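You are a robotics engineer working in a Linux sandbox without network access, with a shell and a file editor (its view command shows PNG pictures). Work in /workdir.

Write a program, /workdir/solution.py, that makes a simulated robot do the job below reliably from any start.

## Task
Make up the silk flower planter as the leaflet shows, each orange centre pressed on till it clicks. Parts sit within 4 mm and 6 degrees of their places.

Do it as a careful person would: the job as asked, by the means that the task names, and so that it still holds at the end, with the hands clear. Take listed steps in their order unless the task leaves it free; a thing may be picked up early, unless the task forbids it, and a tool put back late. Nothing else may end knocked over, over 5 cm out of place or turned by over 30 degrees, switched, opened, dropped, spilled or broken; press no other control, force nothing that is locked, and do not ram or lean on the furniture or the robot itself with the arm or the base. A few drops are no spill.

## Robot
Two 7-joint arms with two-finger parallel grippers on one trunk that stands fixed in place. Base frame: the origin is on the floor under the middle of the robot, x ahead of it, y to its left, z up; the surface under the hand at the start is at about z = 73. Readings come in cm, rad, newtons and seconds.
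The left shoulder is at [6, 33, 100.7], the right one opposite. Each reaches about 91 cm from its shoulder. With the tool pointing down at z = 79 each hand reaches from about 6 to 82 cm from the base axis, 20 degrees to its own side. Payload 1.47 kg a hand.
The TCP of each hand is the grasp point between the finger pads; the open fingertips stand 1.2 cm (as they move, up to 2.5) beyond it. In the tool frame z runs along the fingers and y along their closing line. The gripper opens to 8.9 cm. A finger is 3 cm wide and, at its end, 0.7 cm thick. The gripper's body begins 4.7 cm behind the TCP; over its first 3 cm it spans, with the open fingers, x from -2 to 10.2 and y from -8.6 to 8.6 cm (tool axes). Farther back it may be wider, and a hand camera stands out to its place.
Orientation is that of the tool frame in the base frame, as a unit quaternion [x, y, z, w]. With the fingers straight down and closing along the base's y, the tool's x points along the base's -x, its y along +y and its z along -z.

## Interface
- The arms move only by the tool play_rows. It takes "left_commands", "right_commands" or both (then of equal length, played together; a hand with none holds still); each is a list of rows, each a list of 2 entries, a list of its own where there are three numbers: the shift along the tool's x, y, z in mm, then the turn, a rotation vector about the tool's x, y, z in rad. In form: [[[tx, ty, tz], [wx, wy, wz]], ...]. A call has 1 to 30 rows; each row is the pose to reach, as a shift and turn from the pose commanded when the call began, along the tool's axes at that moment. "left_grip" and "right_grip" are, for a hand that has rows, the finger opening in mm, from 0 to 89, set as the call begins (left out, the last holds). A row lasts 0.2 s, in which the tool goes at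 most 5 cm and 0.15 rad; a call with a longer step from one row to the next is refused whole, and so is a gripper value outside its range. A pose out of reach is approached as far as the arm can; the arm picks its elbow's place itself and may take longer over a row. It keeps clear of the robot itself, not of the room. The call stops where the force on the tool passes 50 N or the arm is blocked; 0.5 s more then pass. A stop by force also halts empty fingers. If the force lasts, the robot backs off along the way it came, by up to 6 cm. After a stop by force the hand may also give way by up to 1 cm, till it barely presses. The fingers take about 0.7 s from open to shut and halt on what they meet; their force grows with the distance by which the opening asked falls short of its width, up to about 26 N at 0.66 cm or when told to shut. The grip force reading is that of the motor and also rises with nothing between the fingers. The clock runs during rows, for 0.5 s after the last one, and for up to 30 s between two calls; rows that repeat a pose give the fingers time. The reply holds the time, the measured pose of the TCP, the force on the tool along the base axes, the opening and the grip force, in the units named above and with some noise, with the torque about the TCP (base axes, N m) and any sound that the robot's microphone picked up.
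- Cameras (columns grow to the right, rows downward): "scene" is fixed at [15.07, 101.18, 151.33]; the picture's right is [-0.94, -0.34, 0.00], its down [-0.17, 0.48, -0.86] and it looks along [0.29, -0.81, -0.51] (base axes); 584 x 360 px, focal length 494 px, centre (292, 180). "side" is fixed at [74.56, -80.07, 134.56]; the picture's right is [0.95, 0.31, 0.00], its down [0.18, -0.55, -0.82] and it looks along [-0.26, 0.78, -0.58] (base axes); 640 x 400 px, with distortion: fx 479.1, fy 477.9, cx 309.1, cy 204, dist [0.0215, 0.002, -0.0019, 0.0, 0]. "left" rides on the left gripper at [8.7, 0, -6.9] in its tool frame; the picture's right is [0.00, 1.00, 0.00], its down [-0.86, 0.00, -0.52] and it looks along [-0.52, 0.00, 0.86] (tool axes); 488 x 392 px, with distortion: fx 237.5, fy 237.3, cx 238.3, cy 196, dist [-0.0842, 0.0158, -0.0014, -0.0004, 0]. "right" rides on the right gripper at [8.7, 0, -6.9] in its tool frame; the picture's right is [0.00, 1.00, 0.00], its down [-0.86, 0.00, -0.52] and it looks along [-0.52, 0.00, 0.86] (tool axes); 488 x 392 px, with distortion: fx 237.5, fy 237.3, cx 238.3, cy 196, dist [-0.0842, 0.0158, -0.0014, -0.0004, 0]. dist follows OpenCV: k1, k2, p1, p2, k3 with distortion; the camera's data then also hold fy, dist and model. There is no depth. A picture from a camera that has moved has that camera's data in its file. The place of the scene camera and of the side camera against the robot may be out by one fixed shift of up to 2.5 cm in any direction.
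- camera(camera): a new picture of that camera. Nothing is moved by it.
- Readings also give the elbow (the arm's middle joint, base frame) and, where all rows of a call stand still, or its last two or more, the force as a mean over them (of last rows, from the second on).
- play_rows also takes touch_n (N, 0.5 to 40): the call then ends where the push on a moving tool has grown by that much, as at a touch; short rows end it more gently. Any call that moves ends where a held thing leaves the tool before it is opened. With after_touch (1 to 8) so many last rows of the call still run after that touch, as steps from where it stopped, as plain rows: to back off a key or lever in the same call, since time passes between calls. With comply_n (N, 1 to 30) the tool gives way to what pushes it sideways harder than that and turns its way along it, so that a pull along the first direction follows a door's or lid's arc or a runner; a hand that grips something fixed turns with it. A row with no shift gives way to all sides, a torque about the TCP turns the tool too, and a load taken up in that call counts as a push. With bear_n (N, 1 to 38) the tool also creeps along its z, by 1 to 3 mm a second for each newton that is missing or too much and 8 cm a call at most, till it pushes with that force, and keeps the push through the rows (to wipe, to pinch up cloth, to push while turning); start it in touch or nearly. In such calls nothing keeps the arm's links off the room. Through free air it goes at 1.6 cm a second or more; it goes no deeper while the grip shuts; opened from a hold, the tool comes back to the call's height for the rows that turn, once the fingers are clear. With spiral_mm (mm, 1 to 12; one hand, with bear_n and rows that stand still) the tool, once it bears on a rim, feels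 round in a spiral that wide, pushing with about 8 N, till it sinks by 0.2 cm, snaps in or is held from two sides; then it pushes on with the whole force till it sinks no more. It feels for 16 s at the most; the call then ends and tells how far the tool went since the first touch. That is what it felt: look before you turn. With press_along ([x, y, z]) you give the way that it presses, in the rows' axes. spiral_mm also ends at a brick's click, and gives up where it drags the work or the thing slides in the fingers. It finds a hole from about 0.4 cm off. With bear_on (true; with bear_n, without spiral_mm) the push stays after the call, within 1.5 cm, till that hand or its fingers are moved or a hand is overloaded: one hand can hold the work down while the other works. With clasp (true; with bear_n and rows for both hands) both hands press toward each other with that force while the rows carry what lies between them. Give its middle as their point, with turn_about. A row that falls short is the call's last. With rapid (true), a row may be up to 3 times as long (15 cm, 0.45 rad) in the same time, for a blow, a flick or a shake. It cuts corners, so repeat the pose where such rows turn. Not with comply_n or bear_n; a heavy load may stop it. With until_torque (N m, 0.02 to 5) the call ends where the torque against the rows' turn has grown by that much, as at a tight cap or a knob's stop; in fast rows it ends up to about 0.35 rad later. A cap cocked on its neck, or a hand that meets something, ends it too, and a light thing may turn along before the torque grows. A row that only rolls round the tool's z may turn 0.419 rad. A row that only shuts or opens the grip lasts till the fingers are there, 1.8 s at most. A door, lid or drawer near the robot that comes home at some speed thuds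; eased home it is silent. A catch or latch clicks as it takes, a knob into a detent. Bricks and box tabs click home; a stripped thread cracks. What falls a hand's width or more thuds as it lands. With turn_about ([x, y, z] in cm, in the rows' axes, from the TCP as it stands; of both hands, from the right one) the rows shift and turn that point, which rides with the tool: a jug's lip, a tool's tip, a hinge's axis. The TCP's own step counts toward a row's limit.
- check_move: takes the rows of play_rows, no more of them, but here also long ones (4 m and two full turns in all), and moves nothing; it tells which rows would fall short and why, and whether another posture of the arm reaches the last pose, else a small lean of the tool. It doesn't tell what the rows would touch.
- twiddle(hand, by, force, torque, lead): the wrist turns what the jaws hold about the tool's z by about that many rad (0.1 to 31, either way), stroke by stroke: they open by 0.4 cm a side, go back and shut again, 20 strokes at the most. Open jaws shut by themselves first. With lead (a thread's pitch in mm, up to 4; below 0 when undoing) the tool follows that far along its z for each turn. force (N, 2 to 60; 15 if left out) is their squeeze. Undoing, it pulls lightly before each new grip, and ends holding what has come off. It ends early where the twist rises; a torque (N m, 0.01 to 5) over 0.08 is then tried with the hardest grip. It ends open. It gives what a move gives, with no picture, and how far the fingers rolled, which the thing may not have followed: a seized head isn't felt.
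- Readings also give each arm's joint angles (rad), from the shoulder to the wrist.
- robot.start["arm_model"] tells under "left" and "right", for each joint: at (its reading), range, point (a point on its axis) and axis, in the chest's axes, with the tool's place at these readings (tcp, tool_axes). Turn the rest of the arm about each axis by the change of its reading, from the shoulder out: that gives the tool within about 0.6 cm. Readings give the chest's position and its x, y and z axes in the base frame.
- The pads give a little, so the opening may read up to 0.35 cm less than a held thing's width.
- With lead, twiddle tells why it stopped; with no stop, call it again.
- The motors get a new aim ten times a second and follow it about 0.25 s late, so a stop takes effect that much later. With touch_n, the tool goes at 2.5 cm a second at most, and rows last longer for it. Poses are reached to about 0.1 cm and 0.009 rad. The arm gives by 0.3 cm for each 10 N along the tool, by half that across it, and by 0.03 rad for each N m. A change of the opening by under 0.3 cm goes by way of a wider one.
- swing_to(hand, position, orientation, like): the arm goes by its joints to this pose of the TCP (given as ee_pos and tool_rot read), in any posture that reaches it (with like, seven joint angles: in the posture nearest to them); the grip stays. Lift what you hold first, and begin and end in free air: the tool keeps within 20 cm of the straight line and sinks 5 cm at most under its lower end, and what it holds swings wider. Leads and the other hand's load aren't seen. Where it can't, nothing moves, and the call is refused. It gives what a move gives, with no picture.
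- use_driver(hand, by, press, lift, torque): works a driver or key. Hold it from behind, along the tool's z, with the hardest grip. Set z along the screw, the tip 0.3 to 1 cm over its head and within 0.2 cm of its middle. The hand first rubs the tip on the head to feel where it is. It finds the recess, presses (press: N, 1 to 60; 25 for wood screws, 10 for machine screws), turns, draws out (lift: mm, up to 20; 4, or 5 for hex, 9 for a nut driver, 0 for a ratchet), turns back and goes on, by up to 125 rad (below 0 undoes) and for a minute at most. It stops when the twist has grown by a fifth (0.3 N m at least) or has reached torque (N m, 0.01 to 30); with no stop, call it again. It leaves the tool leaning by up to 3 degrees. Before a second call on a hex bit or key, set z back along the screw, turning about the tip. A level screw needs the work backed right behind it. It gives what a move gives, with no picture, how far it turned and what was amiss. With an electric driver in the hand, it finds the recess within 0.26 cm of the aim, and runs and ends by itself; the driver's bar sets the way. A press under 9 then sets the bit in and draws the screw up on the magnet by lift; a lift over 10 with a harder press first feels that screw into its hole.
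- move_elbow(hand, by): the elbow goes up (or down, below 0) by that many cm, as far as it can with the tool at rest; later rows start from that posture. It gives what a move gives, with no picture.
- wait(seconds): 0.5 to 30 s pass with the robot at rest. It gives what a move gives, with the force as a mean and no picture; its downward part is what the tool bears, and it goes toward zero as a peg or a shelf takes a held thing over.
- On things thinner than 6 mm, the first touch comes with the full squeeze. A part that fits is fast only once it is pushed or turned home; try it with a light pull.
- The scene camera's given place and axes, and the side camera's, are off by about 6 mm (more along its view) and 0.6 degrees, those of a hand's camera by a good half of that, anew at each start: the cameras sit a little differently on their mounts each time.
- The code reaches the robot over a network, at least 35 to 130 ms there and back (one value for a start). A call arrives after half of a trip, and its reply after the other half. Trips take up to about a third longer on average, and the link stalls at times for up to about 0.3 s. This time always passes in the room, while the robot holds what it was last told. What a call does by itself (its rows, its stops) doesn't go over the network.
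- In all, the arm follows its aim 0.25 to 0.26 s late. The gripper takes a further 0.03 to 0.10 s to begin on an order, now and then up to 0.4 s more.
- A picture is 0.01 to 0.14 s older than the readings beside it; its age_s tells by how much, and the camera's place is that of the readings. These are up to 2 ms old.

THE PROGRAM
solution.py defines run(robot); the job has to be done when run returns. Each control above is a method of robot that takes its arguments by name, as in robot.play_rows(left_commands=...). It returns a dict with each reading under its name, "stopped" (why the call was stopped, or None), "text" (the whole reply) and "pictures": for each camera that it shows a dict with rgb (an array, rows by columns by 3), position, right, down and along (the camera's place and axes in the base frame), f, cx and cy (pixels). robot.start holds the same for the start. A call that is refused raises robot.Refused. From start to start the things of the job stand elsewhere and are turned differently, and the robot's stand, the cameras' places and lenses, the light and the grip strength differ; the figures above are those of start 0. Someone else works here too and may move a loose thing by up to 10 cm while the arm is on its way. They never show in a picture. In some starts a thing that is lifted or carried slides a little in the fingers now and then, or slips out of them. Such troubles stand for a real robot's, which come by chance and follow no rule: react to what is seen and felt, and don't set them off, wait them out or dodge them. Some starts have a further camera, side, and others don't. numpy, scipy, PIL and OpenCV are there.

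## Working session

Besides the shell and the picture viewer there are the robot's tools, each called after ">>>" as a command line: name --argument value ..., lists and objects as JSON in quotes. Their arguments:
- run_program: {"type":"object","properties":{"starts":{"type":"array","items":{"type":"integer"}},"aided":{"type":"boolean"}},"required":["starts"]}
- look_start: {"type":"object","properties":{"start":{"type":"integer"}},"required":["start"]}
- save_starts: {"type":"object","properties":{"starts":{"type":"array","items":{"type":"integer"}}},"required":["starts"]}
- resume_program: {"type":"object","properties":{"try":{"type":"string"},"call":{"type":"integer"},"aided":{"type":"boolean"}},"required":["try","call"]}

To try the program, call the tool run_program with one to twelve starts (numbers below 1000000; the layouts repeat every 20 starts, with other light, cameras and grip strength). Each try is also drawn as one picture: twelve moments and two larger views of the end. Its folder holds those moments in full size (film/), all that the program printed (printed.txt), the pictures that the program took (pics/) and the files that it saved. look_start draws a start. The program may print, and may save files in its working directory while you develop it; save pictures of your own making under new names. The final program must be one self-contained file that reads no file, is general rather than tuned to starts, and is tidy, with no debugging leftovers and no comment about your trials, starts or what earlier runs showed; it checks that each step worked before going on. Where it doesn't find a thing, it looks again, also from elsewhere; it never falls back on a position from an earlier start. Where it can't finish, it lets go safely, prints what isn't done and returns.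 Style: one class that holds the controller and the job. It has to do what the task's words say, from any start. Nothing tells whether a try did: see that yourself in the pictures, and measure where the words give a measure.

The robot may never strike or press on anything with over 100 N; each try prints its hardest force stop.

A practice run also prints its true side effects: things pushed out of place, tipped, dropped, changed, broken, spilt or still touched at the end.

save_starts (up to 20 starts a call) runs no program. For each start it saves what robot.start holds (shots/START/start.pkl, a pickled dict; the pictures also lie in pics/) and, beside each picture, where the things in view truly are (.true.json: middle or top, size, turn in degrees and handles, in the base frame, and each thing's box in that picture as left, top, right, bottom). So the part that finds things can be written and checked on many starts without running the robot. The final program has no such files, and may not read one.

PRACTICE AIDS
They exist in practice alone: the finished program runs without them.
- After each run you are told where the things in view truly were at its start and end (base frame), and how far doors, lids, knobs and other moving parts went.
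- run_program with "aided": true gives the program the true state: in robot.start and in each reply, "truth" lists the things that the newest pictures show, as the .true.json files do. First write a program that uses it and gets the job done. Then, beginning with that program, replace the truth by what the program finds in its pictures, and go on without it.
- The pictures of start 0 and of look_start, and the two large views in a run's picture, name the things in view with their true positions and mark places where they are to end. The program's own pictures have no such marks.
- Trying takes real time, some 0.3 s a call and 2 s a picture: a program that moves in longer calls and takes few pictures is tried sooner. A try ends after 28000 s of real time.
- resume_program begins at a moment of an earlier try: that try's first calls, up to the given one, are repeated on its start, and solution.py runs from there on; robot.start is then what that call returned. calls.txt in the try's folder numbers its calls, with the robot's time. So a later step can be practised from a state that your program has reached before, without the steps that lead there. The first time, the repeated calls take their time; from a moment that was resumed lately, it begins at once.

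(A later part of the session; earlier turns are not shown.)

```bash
        """Takes a picture with a hand's camera and frees it of distortion."""
''','''    def photograph(self):
        """Takes a picture with the working hand's camera and frees it of distortion."""
        hand = self.hand
''').replace('self.past_gripper(view, self.reading[hand + "_grip_width"])','self.past_gripper(view, self.opening())')
s=s.replace('''            plane = view.lens @ view.axes.T @ np.column_stack([(0, MAP_CELL, 0), (MAP_CELL, 0, 0), corner])
            ahead = plane[2, 0] * np.arange(MAP_SHAPE[1]) + plane[2, 1] * np.arange(MAP_SHAPE[0])[:, None] + plane[2, 2]
            total += (ahead > 0) * cv2.warpPerspective(self.mask(view, colour), plane, MAP_SHAPE[::-1],
                                                       flags=cv2.INTER_LINEAR | cv2.WARP_INVERSE_MAP)
''','''            if corner[2] < -2:
                plane = view.lens @ view.axes.T @ np.column_stack([(0, MAP_CELL, 0), (MAP_CELL, 0, 0), corner])
                total += cv2.warpPerspective(self.mask(view, colour), plane, MAP_SHAPE[::-1],
                                             flags=cv2.INTER_LINEAR | cv2.WARP_INVERSE_MAP)
''')
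a=s.index('    def window(')
s=s[:a]+'''    def window(self, view, colour, points, margin, others):
        """An enlarged cut-out of a colour's mask round these points, or None if they are out of sight.

        What the other pieces cover there counts as unknown.
        """
        pixels = self.project(view, points)
        if self.sample(view, view.open, points[None]).mean() < 0.35:
            return None
        scale = view.lens[0, 0] / np.linalg.norm(points.mean(0) - view.origin)
        zoom = max(1.0, 22 / scale)
        low = pixels.min(0) - 1.3 * margin * scale
        size = np.minimum((np.ptp(pixels, axis=0) + 2.6 * margin * scale) * zoom, 900).astype(int)
        shift = np.c_[zoom * np.eye(2), -zoom * low]
        seen, free = (cv2.warpAffine(image, shift, tuple(size)) for image in (self.mask(view, colour), view.open))
        window = Record(view=view, low=low, zoom=zoom, seen=seen, area=(scale * zoom) ** 2)
        known = 1 - seen * cv2.dilate(self.outline(window, others), np.ones((7, 7), np.uint8))
        window.seen, window.free = seen * known, free * known
        window.gain = cv2.GaussianBlur(2 * window.seen - window.free, (0, 0), 2.0)
        return window

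    def outline(self, window, pieces):
        """Draws convex pieces as they would show in the window."""
        drawn = np.zeros(window.seen.shape, np.uint8)
        for piece in pieces:
            pixels = np.clip((self.project(window.view, piece) - window.low) * window.zoom, -2000, 2000)
            cv2.fillConvexPoly(drawn, cv2.convexHull(np.rint(16 * pixels).astype(np.int32)), 1, shift=4)
        return drawn

    def fit(self, views, colour, posed, steps, margin, others=()):
        """Varies the arguments of posed, which gives a shape's pieces, till the shape covers the colour.

        Returns the arguments and the overlap (0 to 1) in each view that has the shape in sight.
        """
        start = np.zeros(len(steps))
        windows = [self.window(view, colour, np.vstack(posed(start)), margin, others) for view in views]
        windows = [window for window in windows if window]
        if not windows:
            return start, np.zeros(1)

        def misfit(values):
            pieces = posed(values)
            cover = sum(np.vdot(self.outline(w, pieces).astype(np.float32), w.gain) / w.area for w in windows)
            return 0.3 * values @ values - cover

        best = start
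        for size in (1.0, -0.3):
            best = minimize(misfit, best, method="Nelder-Mead", options={
                "initial_simplex": best + np.vstack([start, size * np.diag(steps)]),
                "xatol": 0.01, "fatol": 0.01, "maxfev": 30 * len(steps)}).x
        overlaps = []
        for window in windows:
            drawn = self.outline(window, posed(best))
            around = window.seen * cv2.dilate(drawn, np.ones((23, 23), np.uint8))
            inside = drawn * window.free
            overlaps.append(np.minimum(around, inside).sum() / (np.maximum(around, inside).sum() + 0.1 * drawn.sum() + 1))
        return best, np.array(overlaps)

    def pieces(self, part, at=None, axes=None):
        """The pieces of a part that can show, in space: at its own place or at this one."""
        at, axes = (part.at, part.axes) if at is None else (at, axes)
        floor = self.table + (PLANTER_TOP if part.hole else RACK_TOP if part.kind == "stem" and axes[2, 2] > 0.9 else 0)
        return [np.maximum(at + piece @ axes.T, [-np.inf, -np.inf, floor]) for piece in KINDS[part.kind].shape]

    def lookalikes(self, part):
        """The pieces of the other known parts of the same colour round this one."""
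        return [piece for other in self.parts for piece in self.pieces(other)
                if other is not part and other.colour == part.colour and np.linalg.norm(other.at - part.at) < 25]

    def measure(self, part, views, margin=0.8):
        """Fits a part's place, and its yaw if it has one, to the views. Returns the fitted copy."""
        long = part.kind in LONG_KINDS

        def pose(values):
            return part.at + [values[0], values[1], 0], spin(10 * values[2] if long else 0) @ part.axes

        best, overlaps = self.fit(views, part.colour, lambda values: self.pieces(part, *pose(values)),
                                  [margin / 3] * 2 + [0.5] * long, margin, self.lookalikes(part))
        at, axes = pose(best)
        return Record(**{**vars(part), "at": at, "axes": axes, "overlap": np.percentile(overlaps, 65)})

'''
open('/workdir/src/c_see.py','w').write(s)
s=open('/workdir/src/d_survey.py').read()
s=s.replace('''        self.table = self.planter.at[2]
''','''        self.table = self.planter.at[2]
        self.aim = {hand: (at - self.offsets[hand], axes) for hand, (at, axes) in self.aim.items()}
''')
a=s.index('    def carve(')
s=s[:a]+'''    def carve(self, views):
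        """Maps what else stands on the table: it reaches up to where the table shows past it."""
        heights = np.zeros(MAP_SHAPE, np.float32)
        solid = np.ones(MAP_SHAPE, bool)
        for height in np.r_[0:3:0.5, 3:29:1.0]:
            heights[solid] = height
            solid &= self.votes(views, "table", height) < 1.2
        seen = heights == 0
        beyond_edge = ndimage.maximum_filter1d(np.cumsum(seen, axis=0), 61, axis=1) == 0
        before_edge = ndimage.minimum_filter1d(np.cumsum(seen, axis=0), 5, axis=1) == 0
        before_edge &= ndimage.binary_dilation(beyond_edge, np.ones((3, 1)), iterations=24)
        known = self.widened(self.footprints(self.bulks()), 1.0) > 0
        heights[known | before_edge] = 0
        self.clutter = cv2.morphologyEx(heights, cv2.MORPH_OPEN, np.ones((3, 3), np.uint8))
        self.bare = (seen | known) & ~before_edge

    def candidates(self, views, kind, colour):
        """Upright parts of a kind that the views show, the likeliest first."""
        form = KINDS[kind]
        foot = RACK_FLOOR if kind == "stem" else 0.0
        span = np.ptp(form.bulk[:, 0])
        found = []
        for points in self.patches(views, colour, foot + form.level, min(1.5, len(views) / 2)):
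            middle, sides, angle = cv2.minAreaRect(points.astype(np.float32))
            if not 0.6 * span - 1 < max(sides) < 1.3 * span + 1:
                continue
            at = np.r_[middle, self.table + foot]
            part = Record(kind=kind, colour=colour, hole=None, at=at, axes=spin(angle + 90 * (sides[0] < sides[1])))
            heart, above = (at + revolved((0.3, height))[None] for height in (form.level, form.bulk[:, 2].max() + 3.5))
            showing = [view for view in views if self.sample(view, self.mask(view, colour), heart).mean() > 0.3]
            taller = [view for view in showing if self.sample(view, self.mask(view, colour), above).mean() > 0.5]
            if len(showing) >= min(2, len(views)) and (kind not in ("large", "small") or len(taller) < 0.75 * len(showing)):
                showing.sort(key=lambda view: np.linalg.norm(view.origin - at))
                found.append(self.measure(part, showing[:6]))
        return sorted(found, key=lambda part: -part.overlap)

    def collect(self, views):
        """Takes the likeliest candidates as the job's parts. Returns whether all were found."""
        self.parts = []
        found = [(part, count) for kind, colour, count in WANTED for part in self.candidates(views, kind, colour)]
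        for part, count in sorted(found, key=lambda entry: -entry[0].overlap):
            alike = sum((other.kind, other.colour) == (part.kind, part.colour) for other in self.parts)
            if part.overlap > 0.42 and alike < count and all(np.linalg.norm(other.at - part.at) > 2 for other in self.parts):
                self.parts.append(part)
        self.spot_rack()
        log('parts', [(p.kind, p.colour[:3], p.at[:2].round(1).tolist(), round(float(p.overlap), 2)) for p in self.parts])  #D
        return len(self.parts) == sum(count for _, _, count in WANTED)

    def spot_rack(self):
        """The rack lies along the row of its stems, with room for one more at either end."""
        feet = np.array([part.at for part in self.parts if part.kind == "stem"])
        if len(feet) == 3:
            row = np.linalg.svd(feet - feet.mean(0))[2][0]
            self.rack = feet.mean(0) - RACK_FLOOR * UP + block(9.6, 1.9, 0, RACK_TOP) @ spin(bearing(row)).T

    def shoot(self, camera, yaw, pitch):
        """Takes a picture from this place of the camera, or as near to it as the arm reaches."""
        angles = (yaw * SIDE[self.hand], pitch, 0)
        pose = np.r_[camera - tool_axes(angles) @ CAMERA, angles]
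        while self.stretch(self.hand, pose) > REACH - 1:
            pose[:3] += 0.5 * heading(bearing(SHOULDER[self.hand] - pose[:3]))
        self.travel(pose, FULL_OPENING)
        return self.photograph()

    def survey(self):
        """Looks the table over with both hands: finds the planter, the parts and all that is in the way."""
        views = []
        self.use("left")
        for x, y in ((34, 31), (34, 6), (42, -8), (44, 20), (24, 8)):
            views.append(self.shoot([x, y, 109], 20 * (y > 15), 0))
            if len(views) > 1:
                self.balance(views)
                self.planter = self.spot_planter(views)
                if self.planter:
                    break
        else:
            raise RuntimeError("the planter was not found")
        for again in (0, 1):
            for hand in ("right", "left") if again else SIDE:
                self.use(hand)
                views += self.sweep(again)
            self.balance(views)
            if self.calibrate(views) and self.collect(views):
                self.carve(views)
                return
        raise RuntimeError("not all the parts were found")

    def sweep(self, again):
        """Pictures of the hand's half of the table from high up, then of the planter from all sides."""
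        side = SIDE[self.hand]
        x, y, _ = self.planter.at
        high = [] if side > 0 and not again else [((34, 31 * side, 109), 20, 0), ((34, 6 * side, 109), 0, 0)]
        high += [((x - 12, 14 * side, 110), 90, 0), ((x - 16, 22 * side, 112), 180, -20),
                 ((x + 14, y + 38 * side, 114), 180, -28), ((x + 10, y + 16 * side, 114), 165, -28),
                 ((x - 2, y + 52 * side, 110), 270, 0)]
        views = [self.shoot(np.add(camera, [-5 * again, -5 * again * side, 0]), yaw, pitch) for camera, yaw, pitch in high]
        for distance, yaw, pitch, lean in ((27, 270, 0, 26), (24, 170, -22, 9), (27, 90, -10, 11), (29, 20, 16, 42), (21, 0, 0, 21)):
            ray = np.sin(np.radians(lean)) * heading(yaw * side) - np.cos(np.radians(lean)) * UP
            views.append(self.shoot(self.planter.at + PLANTER_TOP * UP - (distance + 3 * again) * ray, yaw, pitch))
        return views

'''
open('/workdir/src/d_survey.py','w').write(s)
EOF
cat > src/f_job.py <<'EOF'
    # ---------------------------------------------------------------- handling

    def inspect(self, part, yaw, pitch):
        """Looks at a part from near by and notes where it is. Returns whether it was there."""
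        form = KINDS[part.kind]
        if part.kind == "stem":
            yaw += 45 * SIDE[self.hand]
        opening = max(form.width + form.gap, 5.0)
        pose = self.vantage(self.hand, part.at + form.level * UP, yaw, 17 + 4 * (part.kind == "stem"), self.terrain([part]), opening, pitch)
        if pose is None:
            return True
        self.travel(pose, opening)
        seen = self.measure(part, [self.photograph()])
        log('  inspect', part.kind, (seen.at - part.at).round(2), round(wrapped(bearing(seen.axes[:, 0]) - bearing(part.axes[:, 0])), 1), round(seen.overlap, 2))  #D
        if seen.overlap < 0.5:
            return False
        part.at, part.axes = seen.at, seen.axes
        return True

    def refind(self, part):
        """Looks for a part that is no longer where it was, in ever wider circles."""
        views = []
        last = part.at.copy()
        for reach, yaws in ((0, (20, 90, 170)), (14, (0, 90, 180, 270))):
            for yaw in yaws:
                point = np.r_[(last + reach * heading(yaw))[:2], self.table + 5]
                self.use("left" if point[1] > 8 else "right" if point[1] < -8 else self.hand)
                pose = self.vantage(self.hand, point, yaw * SIDE[self.hand], 27, self.terrain([part]))
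                if pose is not None:
                    self.travel(pose, FULL_OPENING)
                    views.append(self.photograph())
            known, self.parts = self.parts, [other for other in self.parts if other is not part]
            found = self.candidates(views, part.kind, part.colour)
            found = [new for new in found if all(np.linalg.norm((new.at - other.at)[:2]) > 1.5 for other in self.parts)]
            self.parts = known
            log('  refind', part.kind, [(p.at.round(1).tolist(), round(float(p.overlap), 2)) for p in found])  #D
            if found and found[0].overlap > 0.6:
                part.at, part.axes = found[0].at, found[0].axes
                return
        raise RuntimeError(f"the {part.colour} {part.kind} was lost")

    def pick(self, part, hand, pitch):
        """Takes a part up. Returns False if it has to be planned for anew."""
        form = KINDS[part.kind]
        self.use(hand)
        terrain = self.terrain([part])
        if not self.inspect(part, self.grasp(hand, part, pitch, terrain)[1][3], pitch):
            self.refind(part)
            return False
        cost, pose = self.grasp(hand, part, pitch, terrain)
        if not np.isfinite(cost):
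            return False
        log('  grasp', pose.round(1), round(cost, 1))  #D
        above = raised(pose, form.bulk[:, 2].max() - form.low + 1.0)
        self.travel(above, form.width + form.gap)
        self.settle(above)
        if not self.slide(pose, 0.35, touch=5):
            self.slide(above)
            self.refind(part)
            return False
        seen = self.measure(part, [self.photograph()], 0.5)
        log('  at grasp', ((seen.at - part.at) @ spin(pose[3])).round(2), round(seen.overlap, 2), 'err', (self.tool(hand)[0] - pose[:3]).round(2))  #D
        if seen.overlap < 0.25:
            self.slide(above)
            self.refind(part)
            return False
        self.set_fingers(0)
        if abs(self.opening() - form.width) > 0.4:
            self.set_fingers(form.width + form.gap)
            self.slide(above)
            return False
        at, axes = self.tool(hand)
        self.held = Record(part=part, at=(part.at - at) @ axes * [1, 0, 1], axes=tool_axes(pose[3:]).T @ part.axes)
        self.photograph()  #D
        self.slide(raised(pose, 3.0), 0.8)
        self.peek('lifted')  #D
        return self.holding()

    def peek(self, tag):  #D
        at, axes = self.tool(self.hand); part = self.held.part  #D
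        copy = Record(**{**vars(part), "at": at + axes @ self.held.at, "axes": axes @ self.held.axes})  #D
        parts, self.parts = self.parts, [p for p in self.parts if p is not part]  #D
        view = self.photograph(); seen = self.measure(copy, [view], 0.6); self.parts = parts  #D
        log('  peek', tag, part.kind, ((seen.at - copy.at) @ spin(self.pose[self.hand][3])).round(2), round(wrapped(bearing(seen.axes[:, 0]) - bearing(copy.axes[:, 0])), 1), round(seen.overlap, 2), 'w', self.opening())  #D
        dump(tag, part=part, held=self.held, copy=copy, job=self)  #D
        return view  #D

    def holding(self):
        """Whether the part is still in the fingers; if not, it is looked for."""
        part = self.held.part
        if self.opening() > 0.5 * KINDS[part.kind].width:
            return True
        log('  DROPPED', part.kind)  #D
        self.held = None
        part.at = np.r_[self.tool(self.hand)[0][:2], self.table]
        self.refind(part)
        return False

    def bearing_of_load(self):
        """The pitch at which the held part is upright, and its yaw against the hand's."""
        up = self.held.axes[:, 2]
        pitch = np.degrees(np.arctan2(-up[0], -up[2]))
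        return pitch, wrapped(bearing(tool_axes((0, pitch, 0)) @ self.held.axes[:, 0]), 180)

    def foot(self):
        """Where the held part's foot is."""
        at, axes = self.tool(self.hand)
        return at + axes @ self.held.at

    def let_go(self, hole=None):
        """Opens the fingers and lifts them clear of the part."""
        part, form = self.held.part, KINDS[self.held.part.kind]
        part.at, part.axes, part.hole = self.foot(), spin(bearing(self.tool(self.hand)[1] @ self.held.axes[:, 0])), hole
        part.at[2] = self.table + (form.seat if hole else 0)
        self.held = None
        self.set_fingers(form.width + 0.8)
        top = max(self.entry(part.kind) - part.at[2] if hole else 0, form.bulk[:, 2].max())
        self.slide(raised(self.pose[self.hand], top - form.low + 1.0), 1.0)

    def set_down(self):
        """Stands the held part on a free spot in front of the planter, where both hands reach it."""
        kind, form = self.held.part.kind, KINDS[self.held.part.kind]
        terrain = self.terrain()
        room = ndimage.distance_transform_edt(self.bare & (terrain[0] <= self.table + 0.01)) * MAP_CELL
        spots = np.array([(x, y, self.table) for x in np.arange(26, self.planter.at[0] - 7, 1.5) for y in np.arange(-24, 25, 1.5)])
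        worth = np.minimum(room[cells(spots)], 7.5) - 0.1 * np.linalg.norm(spots[:, :2] - [self.planter.at[0] - 16, 0], axis=1)
        pitch, skew = self.bearing_of_load()
        for spot in spots[np.argsort(-worth)[:40]]:
            if room[cells(spot)] > np.linalg.norm(form.bulk[:, :2], axis=1).max() + 0.5:
                poses = self.poses_for(self.held.at, spot, np.arange(0, 360, 10), pitch)
                cost, pose = self.best_pose(self.hand, raised(poses, 0.1), terrain, (form.width, form.width + form.gap), 4)
                if np.isfinite(cost):
                    break
        else:
            raise RuntimeError(f"there is no room to set the {kind} down")
        log('  set down', pose.round(1))  #D
        self.travel(raised(pose, 1.2))
        if self.holding():
            self.slide(raised(pose, -0.5), 0.1, touch=2.5)
            self.let_go()

    def install(self, hole):
        """Puts the held part in its place. Returns whether it sits there."""
        kind, form = self.held.part.kind, KINDS[self.held.part.kind]
        pitch, skew = self.bearing_of_load()
        cost, pose = self.setting(self.hand, kind, self.held.at, pitch, hole, self.terrain(self.built(hole)), skew)
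        if not np.isfinite(cost):
            self.set_down()
            return False
        log('  setting', pose.round(1), round(cost, 1))  #D
        rest = self.table + form.seat + form.drop
        way_in = self.entry(kind) - rest
        self.travel(raised(pose, way_in + 3.5))
        if not self.holding():
            return False
        view = self.peek('hover')  #D
        target = self.hole(hole)
        if kind in ("bow", "stem"):
            middle, unround = self.round_middle(view, target, 0.6, 1.15, 0.45)
            log('  ring', (middle - target).round(2), round(unround, 2))  #D
            if unround < 0.2:
                pose[:2] += (middle - target)[:2]
                target = middle
        grid = np.stack(np.meshgrid(*[np.arange(-0.8, 0.81, 0.025)] * 2, indexing="ij"), -1)
        across = grid @ spin(pose[3])[:2, :2]
        belief = np.exp(-np.hypot(across[..., 0] / 0.15, across[..., 1] / 0.07))
        catch = 0.08 if kind in ("bow", "stem") else 0.17
        for _ in range(14):
            shift = grid[np.unravel_index(ndimage.gaussian_filter(belief, 0.7 * catch / 0.025).argmax(), belief.shape)]
            trial = pose + np.r_[shift, 0, 0, 0, 0]
            self.settle(raised(trial, way_in + 0.5))
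            self.slide(raised(trial, -0.25 * (not form.drop)), 0.12, touch=3.5)
            foot = self.foot()
            log('  probe', shift.round(2), 'foot', (foot - target)[:2].round(2), 'over seat', round(foot[2] - rest, 2), 'over entry', round(foot[2] - rest - way_in, 2), self.reading.get('heard'))  #D
            if not self.holding():
                return False
            if foot[2] < rest + way_in - 0.45:
                break
            self.peek('miss')  #D
            belief *= 1 - 0.9 * np.exp(-(np.linalg.norm(grid - (foot - target)[:2], axis=-1) / catch) ** 4)
            self.slide(raised(self.pose[self.hand], 0.5))
        else:
            raise RuntimeError(f"the {kind} did not go in")
        for _ in range(3):
            if self.foot()[2] < rest + 0.2:
                break
            self.slide(raised(trial, -0.25), 0.12, touch=6)
            log('  push', round(self.foot()[2] - rest, 2), self.reading.get('heard'))  #D
        self.peek('seated')  #D
        self.let_go(hole)
        self.photograph()  #D
        truth(self, hole)  #D
        return True

    # ---------------------------------------------------------------- the job

    def clear_the_way(self):
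        """Brings forward the parts that the finished flowers would shut in."""
        flowers = [np.r_[self.hole(name)[:2], self.table] + revolved((3.0, 0), (3.0, 15.2)) for name in FLOWERS]
        for part in self.parts:
            for _ in range(4):
                ways = [(hand, pitch) for pitch in PITCHES for hand in SIDE]
                later = self.terrain([part], flowers)
                if part.kind in ("bow", "stem") or any(self.grasp(hand, part, pitch, later)[0] < 4 for hand, pitch in ways):
                    break
                now = self.terrain([part])
                cost, hand, pitch = min((self.grasp(hand, part, pitch, now)[0] + abs(pitch) / 8, hand, pitch) for hand, pitch in ways)
                log('CLEAR', part.kind, part.colour, part.at.round(1), hand, pitch, round(cost, 1))  #D
                if not np.isfinite(cost):
                    break
                if self.pick(part, hand, pitch):
                    self.set_down()

    def do_step(self, kind):
        """Puts all parts of a kind in their places."""
        holes = ["bow"] if kind == "bow" else list(FLOWERS)
        for _ in range(16):
            plan = self.choose(kind, holes)
            log('PLAN', kind, plan.hole, plan.part.at.round(1), plan.hand, plan.pitch, plan.direct, round(plan.cost, 1))  #D
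            if self.pick(plan.part, plan.hand, plan.pitch):
                if not plan.direct:
                    self.set_down()
                elif self.install(plan.hole):
                    holes.remove(plan.hole)
            if not holes:
                return
        raise RuntimeError(f"a {kind} could not be put in its place")

    def make_up(self):
        try:
            self.survey()
            dump('survey', job=self)  #D
            self.clear_the_way()
            for kind in KINDS:
                self.do_step(kind)
            print("The planter is made up.")
        except RuntimeError as trouble:
            print(f"Not finished: {trouble}.")
        self.travel(REST[self.hand])


def run(robot):
    robot = debug(robot)  #D
    PlanterMaker(robot).make_up()
EOF
cat > dev/dbg.py <<'EOF'
import pickle, copy, numpy as np
from rec import Rec
np.set_printoptions(suppress=True, linewidth=200)
R=None; D=None
def debug(robot):
    global R,D
    R=Rec(robot); D=open('dump.pkl','wb'); return R
def log(*a):
    if R: R.log(*a)
    else: print(*a)
def dump(tag,job=None,**kw):
    if not R: return
    st={k:v for k,v in vars(job).items() if k not in ('robot','clutter','bare','reading') or (tag=='survey' and k in('clutter','bare'))}
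    st['reading']={k:v for k,v in job.reading.items() if k!='pictures'}
    pickle.dump((tag,R.n,R.npic,st,kw),D); D.flush()
def truth(job,hole):
    T=R.last_truth
    if not T: return
    h=job.hole(hole)
    log('  TRUE',[(t['name'].replace('flower ','')[:10],np.round(np.array(t['centre'][:2])-h[:2],1).tolist(),round(t['foot_top_z'][0]-73,1),t['yaw'],t['tilt']) for t in T if np.linalg.norm(np.array(t['centre'][:2])-h[:2])<3 and 'planter' not in t['name']])
EOF
python - <<'EOF'
s=open('/workdir/dev/rec.py').read()
s=s.replace("s.job=None","s.last_truth=None").replace("s.npic+=1","s.npic+=1; s.last_truth=r.get('truth')")
s=s.replace("            pickle.dump((s.n,name,kw,{k:v for k,v in r.items() if k!='text' or name=='check_move'}),s.p); s.p.flush()",
"""            o={k:v for k,v in r.items() if k!='text' or name=='check_move'}
            if o.get('pictures'): o['pictures']={k:{**p,'rgb':cv2.imencode('.jpg',p['rgb'],[cv2.IMWRITE_JPEG_QUALITY,99,cv2.IMWRITE_JPEG_SAMPLING_FACTOR,cv2.IMWRITE_JPEG_SAMPLING_FACTOR_444])[1]} for k,p in o['pictures'].items()}
            pickle.dump((s.n,name,kw,o),s.p); s.p.flush()""").replace("import pickle,","import cv2, pickle,")
s=s.replace("            try: out.append(pickle.load(f))\n","""            try:
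                out.append(pickle.load(f))
                for p in (out[-1][3].get('pictures') or {}).values():
                    if p['rgb'].ndim<3: p['rgb']=cv2.imdecode(p['rgb'],1)
""")
open('/workdir/dev/rec.py','w').write(s)
EOF
cat > build.py <<'EOF'
import sys,glob
src=''.join(open(f).read() for f in sorted(glob.glob('/workdir/src/?_*.py')))
dev=src.replace('import cv2\n',"import sys; sys.path.insert(0, '/workdir/dev')\nfrom dbg import log, dump, truth, debug\nimport cv2\n",1)
final=''.join(l for l in src.splitlines(True) if not l.rstrip().endswith('#D'))
while '\n\n\n    def' in final: final=final.replace('\n\n\n    def','\n\n    def')
open('/workdir/dev/core.py','w').write(dev)
out=final if 'final' in sys.argv else dev
compile(out,'s','exec'); open('/workdir/solution.py','w').write(out); print(len(final.splitlines()),'lines')
EOF
python build.py
cat > tmp/t6.py <<'EOF'
import sys; sys.path.insert(0,'/workdir/dev')
from data import *
from core import *
import core,time
def job_from(run):
    V,T=survey(run); st=pickle.load(open(run+'/start.pkl','rb'))
    j=PlanterMaker(Record(start=st)); views=[]
    for h,p in V:
        j.hand=h; j.robot=Record(camera=lambda camera:{'pictures':{h:p}}); views.append(j.photograph())
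    j.balance(views); j.planter=j.spot_planter(views); j.calibrate(views); ok=j.collect(views); j.carve(views); j.robot=None
    return j,ok
if __name__=='__main__':
  core.log=lambda *a:None
  for run in RUNS[int(sys.argv[1])::2]:
    t=time.time(); j,ok=job_from(run); print(run[-8:],ok,round(time.time()-t),[(p.kind,round(float(p.overlap),2)) for p in j.parts if p.overlap<0.62]); pickle.dump(vars(j),open(run+'/job.pkl','wb'))
EOF
export OMP_NUM_THREADS=1 OPENBLAS_NUM_THREADS=1; python tmp/t6.py 0 & python tmp/t6.py 1; wait
```

```text
1012 lines
1_start0 True 27 [('stem', 0.43)]
start112 True 26 []
start157 True 23 []
_start21 True 21 []
_start66 True 21 [('stem', 0.6)]
_start15 True 28 []
start134 True 25 []
start178 False 22 []
_start42 False 22 []
_start87 True 21 []
```

```bash
cd /workdir; ls; wc -l src/*.py dev/*.py; cat build.py; cat src/a_head.py
```

```text
build.py
dev
pics
runs
shots
solution.py
src
start0
tmp
   156 src/a_head.py
   128 src/b_move.py
   194 src/c_see.py
   150 src/d_survey.py
   172 src/e_plan.py
   244 src/f_job.py
  1046 dev/core.py
    11 dev/data.py
    20 dev/dbg.py
    18 dev/off.py
    35 dev/rec.py
     8 dev/show.py
    60 dev/vis.py
    79 dev/xl.py
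  2321 total
import sys,glob
src=''.join(open(f).read() for f in sorted(glob.glob('/workdir/src/?_*.py')))
dev=src.replace('import cv2\n',"import sys; sys.path.insert(0, '/workdir/dev')\nfrom dbg import log, dump, truth, debug\nimport cv2\n",1)
final=''.join(l for l in src.splitlines(True) if not l.rstrip().endswith('#D'))
while '\n\n\n    def' in final: final=final.replace('\n\n\n    def','\n\n    def')
open('/workdir/dev/core.py','w').write(dev)
out=final if 'final' in sys.argv else dev
compile(out,'s','exec'); open('/workdir/solution.py','w').write(out); print(len(final.splitlines()),'lines')
"""Makes up the silk flower planter: bow pick, stems, leaf pairs, calyxes, petal cups and centres.

Lengths are in cm and angles in degrees. A hand's pose is [x, y, z, yaw, pitch, roll]: at yaw 0
its camera is on the robot's side, and the pitch leans the fingers away from the camera. A part's
place is the middle of its foot, and its heights count from there.
"""
from types import SimpleNamespace as Record

import cv2
import numpy as np
from scipy import ndimage
from scipy.optimize import least_squares, minimize
from scipy.spatial.transform import Rotation

UP = np.array([0.0, 0.0, 1.0])
SIDE = {"left": 1, "right": -1}
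SHOULDER = {hand: np.array([6.0, 33.0 * side, 100.7]) for hand, side in SIDE.items()}
REST = {hand: np.array([34.0, 54.0 * side, 104.0, 55.0 * side, 0.0, 0.0]) for hand, side in SIDE.items()}
REACH = 64.0
CAMERA = np.array([8.7, 0.0, -6.9])
CAMERA_LEAN = 31.1
FULL_OPENING = 8.9
PITCHES = (0, 8, -8, 16, -16, 24, -24, 31, -31)

TABLE_Z = 73.0
MAP_ORIGIN = np.array([8.0, -66.0])
MAP_CELL = 0.25
MAP_SHAPE = (381, 529)
MARGINS = (0.25, 0.75, 1.25, 2.0)

# Middle hue, half its range and least saturation, in log chroma against the table's colour.
COLOURS = {
    "orange": (67, 9, 0.48), "yellow": (88, 12, 0.3), "green": (148, 42, 0.25),
    "purple": (280, 22, 0.45), "pink": (320, 21, 0.3), "red": (346, 22, 0.4),
}

# The planter's x runs from its front to its back, and its y to the left as seen from the front.
PLANTER_TOP = 4.7
HOLES = {"pink": (0.8, 8.8), "yellow": (0.8, 0.0), "purple": (0.8, -8.8), "bow": (-2.6, -4.4)}
FLOWERS = ("pink", "yellow", "purple")
STEM_TOP = 14.5
RACK_FLOOR, RACK_TOP = 0.5, 2.45


def revolved(*profile):
    """Corner points of a convex round body with this (radius, height) profile."""
    turn = np.linspace(0, 2 * np.pi, 24, endpoint=False)
    return np.vstack([np.c_[r * np.cos(turn), r * np.sin(turn), np.full(24, z)] for r, z in profile])


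def block(half_x, half_y, bottom, top):
    return np.array([(x, y, z) for x in (-half_x, half_x) for y in (-half_y, half_y) for z in (bottom, top)])


def wings(*corners):
    """Two convex pieces along x, made by mirroring these corners in x and y."""
    half = np.array([(x, side * y, z) for x, y, z in corners for side in (1, -1)])
    return [half, half * [-1, 1, 1]]


# In the leaflet's order. shape: the convex pieces that show in the part's colour; bulk: the room
# it takes; level: a height at which it is broad; width: what the fingers read on it; gap: how much
# wider they open; hold: the height that they grip, and low: that of their ends; seat: its foot's
# height over the table when in place, and drop: from how far above that it is let go.
KINDS = {
    "bow": Record(
        shape=[block(0.45, 0.71, 4.7, 5.47)] + wings((0.4, 0.5, 5.1), (0.4, 0.5, 5.35), (3.43, 0.81, 4.67), (3.43, 0.81, 5.76)),
        bulk=block(3.8, 0.85, 0, 5.7), level=5.2, width=1.6, gap=1.8, hold=5.0, low=4.2, seat=1.5, drop=0.0),
    "stem": Record(
        shape=[revolved((0.45, 0), (0.43, 9.55)), revolved((0.75, 5.1), (0.75, 5.5)), revolved((0.23, 9.5), (0.23, 13))],
        bulk=revolved((0.55, 0), (0.55, 13)), level=8.0, width=0.85, gap=1.5, hold=8.8, low=7.7, seat=1.5, drop=0.0),
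    "leaf": Record(
        shape=[revolved((0.84, 0), (0.84, 1.23))] + wings((0.8, 0.4, 0.15), (1.8, 1.22, 0.69), (3.0, 1.12, 1.12), (4.15, 0.1, 1.1)),
        bulk=np.vstack(wings((3.0, 1.2, 0), (3.0, 1.2, 1.4), (4.2, 0.2, 1.4))),
        level=0.8, width=1.8, gap=1.8, hold=0.9, low=0.15, seat=7.1, drop=0.0),
    "calyx": Record(
        shape=[revolved((1.0, 0), (1.45, 0.58), (1.48, 0.84))],
        bulk=revolved((1.65, 0), (1.65, 1.1)), level=0.7, width=3.25, gap=1.4, hold=0.8, low=0.15, seat=11.1, drop=0.0),
    "large": Record(
        shape=[revolved((1.21, 0), (2.44, 0.7), (2.73, 1.48), (2.75, 1.83))],
        bulk=revolved((2.9, 0), (2.9, 2.1)), level=1.4, width=5.75, gap=1.2, hold=1.5, low=0.3, seat=12.1, drop=0.0),
    "small": Record(
        shape=[revolved((1.2, 0), (1.59, 0.6), (1.87, 1.46), (1.89, 1.86))],
        bulk=revolved((2.05, 0), (2.05, 2.1)), level=1.4, width=4.05, gap=1.3, hold=1.6, low=0.9, seat=12.9, drop=0.5),
    "centre": Record(
        shape=[revolved((0.68, 0), (0.71, 1.97), (0.4, 2.47))],
        bulk=revolved((0.8, 0), (0.8, 2.6)), level=1.3, width=1.6, gap=1.6, hold=1.9, low=1.25, seat=13.8, drop=0.0),
}
LONG_KINDS = ("bow", "leaf")
WANTED = ([("bow", "red", 1), ("stem", "green", 3), ("leaf", "green", 3), ("calyx", "green", 3), ("centre", "orange", 3)]
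          + [(kind, colour, 1) for kind in ("large", "small") for colour in FLOWERS])


def heading(yaw):
    """Level unit vector at this yaw."""
    angle = np.radians(yaw)
    return np.array([np.cos(angle), np.sin(angle), 0.0])


def spin(yaw):
    """Rotation about the vertical."""
    return np.column_stack([heading(yaw), heading(yaw + 90), UP])


def bearing(vector):
    return np.degrees(np.arctan2(vector[..., 1], vector[..., 0]))


def wrapped(angle, period=360):
    return (angle + period / 2) % period - period / 2


def ramp(value, width):
    """Rises from 0 to 1 over this width round zero."""
    return np.clip(value / width + 0.5, 0, 1)


def tool_axes(angles):
    """The tool's axes for a [yaw, pitch, roll], or for a list of them."""
    return Rotation.from_euler("ZYX", np.multiply(angles, [1, -1, 1]), degrees=True).as_matrix() * [-1, 1, -1]


def fingertip(opening):
    """How far the fingers' ends stand beyond the TCP."""
    return np.sqrt(5.5 ** 2 - (opening / 2 - 0.9) ** 2) - 2.974


def gripper_points(opening):
    """Points on the gripper's surface in the tool's frame, and which of them lie on the fingers."""
    def along(*corners):
        return [a + (b - a) * t for a, b in zip(np.array(corners), np.array(corners[1:]))
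                for t in np.linspace(0, 1, int(np.linalg.norm(b - a) / 0.8) + 2)]

    def both_sides(outline, half_width):
        return [(x, side * (opening / 2 + y), fingertip(opening) + z)
                for y, z in outline for side in (1, -1) for x in np.linspace(-half_width, half_width, 5)]

    fingers = both_sides(along((0, -3), (0, 0), (0.75, 0), (0.75, -1.3), (1.5, -1.4), (1.5, -3.0)), 1.5)
    rest = both_sides(along((1.5, -3.0), (2.4, -3.5), (5.0, -6.0), (5.0, -8.0)), 1.6)
    rest += [(x, y, z) for x, z in along((-3.75, -8), (-2.2, -3.8), (2.2, -3.8), (3.75, -8)) for y in np.linspace(-5.2, 5.2, 11)]
    rest += [(x, y, z) for x, z in along((4, -11), (7.4, -6.2), (10.9, -6.2), (10.9, -9.7)) for y in (-1.4, 0, 1.4)]
    rest += [(x, y, z) for x, z in along((-3.8, -7.7), (-5.8, -7.7), (-5.8, -12)) for y in (-2.4, -0.8, 0.8, 2.4)]
    rest += list(revolved((5.2, -11), (5.0, -16), (5.0, -22)))
    return np.array(fingers + rest), np.arange(len(fingers) + len(rest)) < len(fingers)


def cells(points):
    """Map indices of points in space."""
    index = np.rint((points[..., :2] - MAP_ORIGIN) / MAP_CELL).astype(int)
    return np.clip(index[..., 0], 0, MAP_SHAPE[0] - 1), np.clip(index[..., 1], 0, MAP_SHAPE[1] - 1)


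def raised(pose, height):
    return pose + np.r_[0, 0, height, 0, 0, 0]
```

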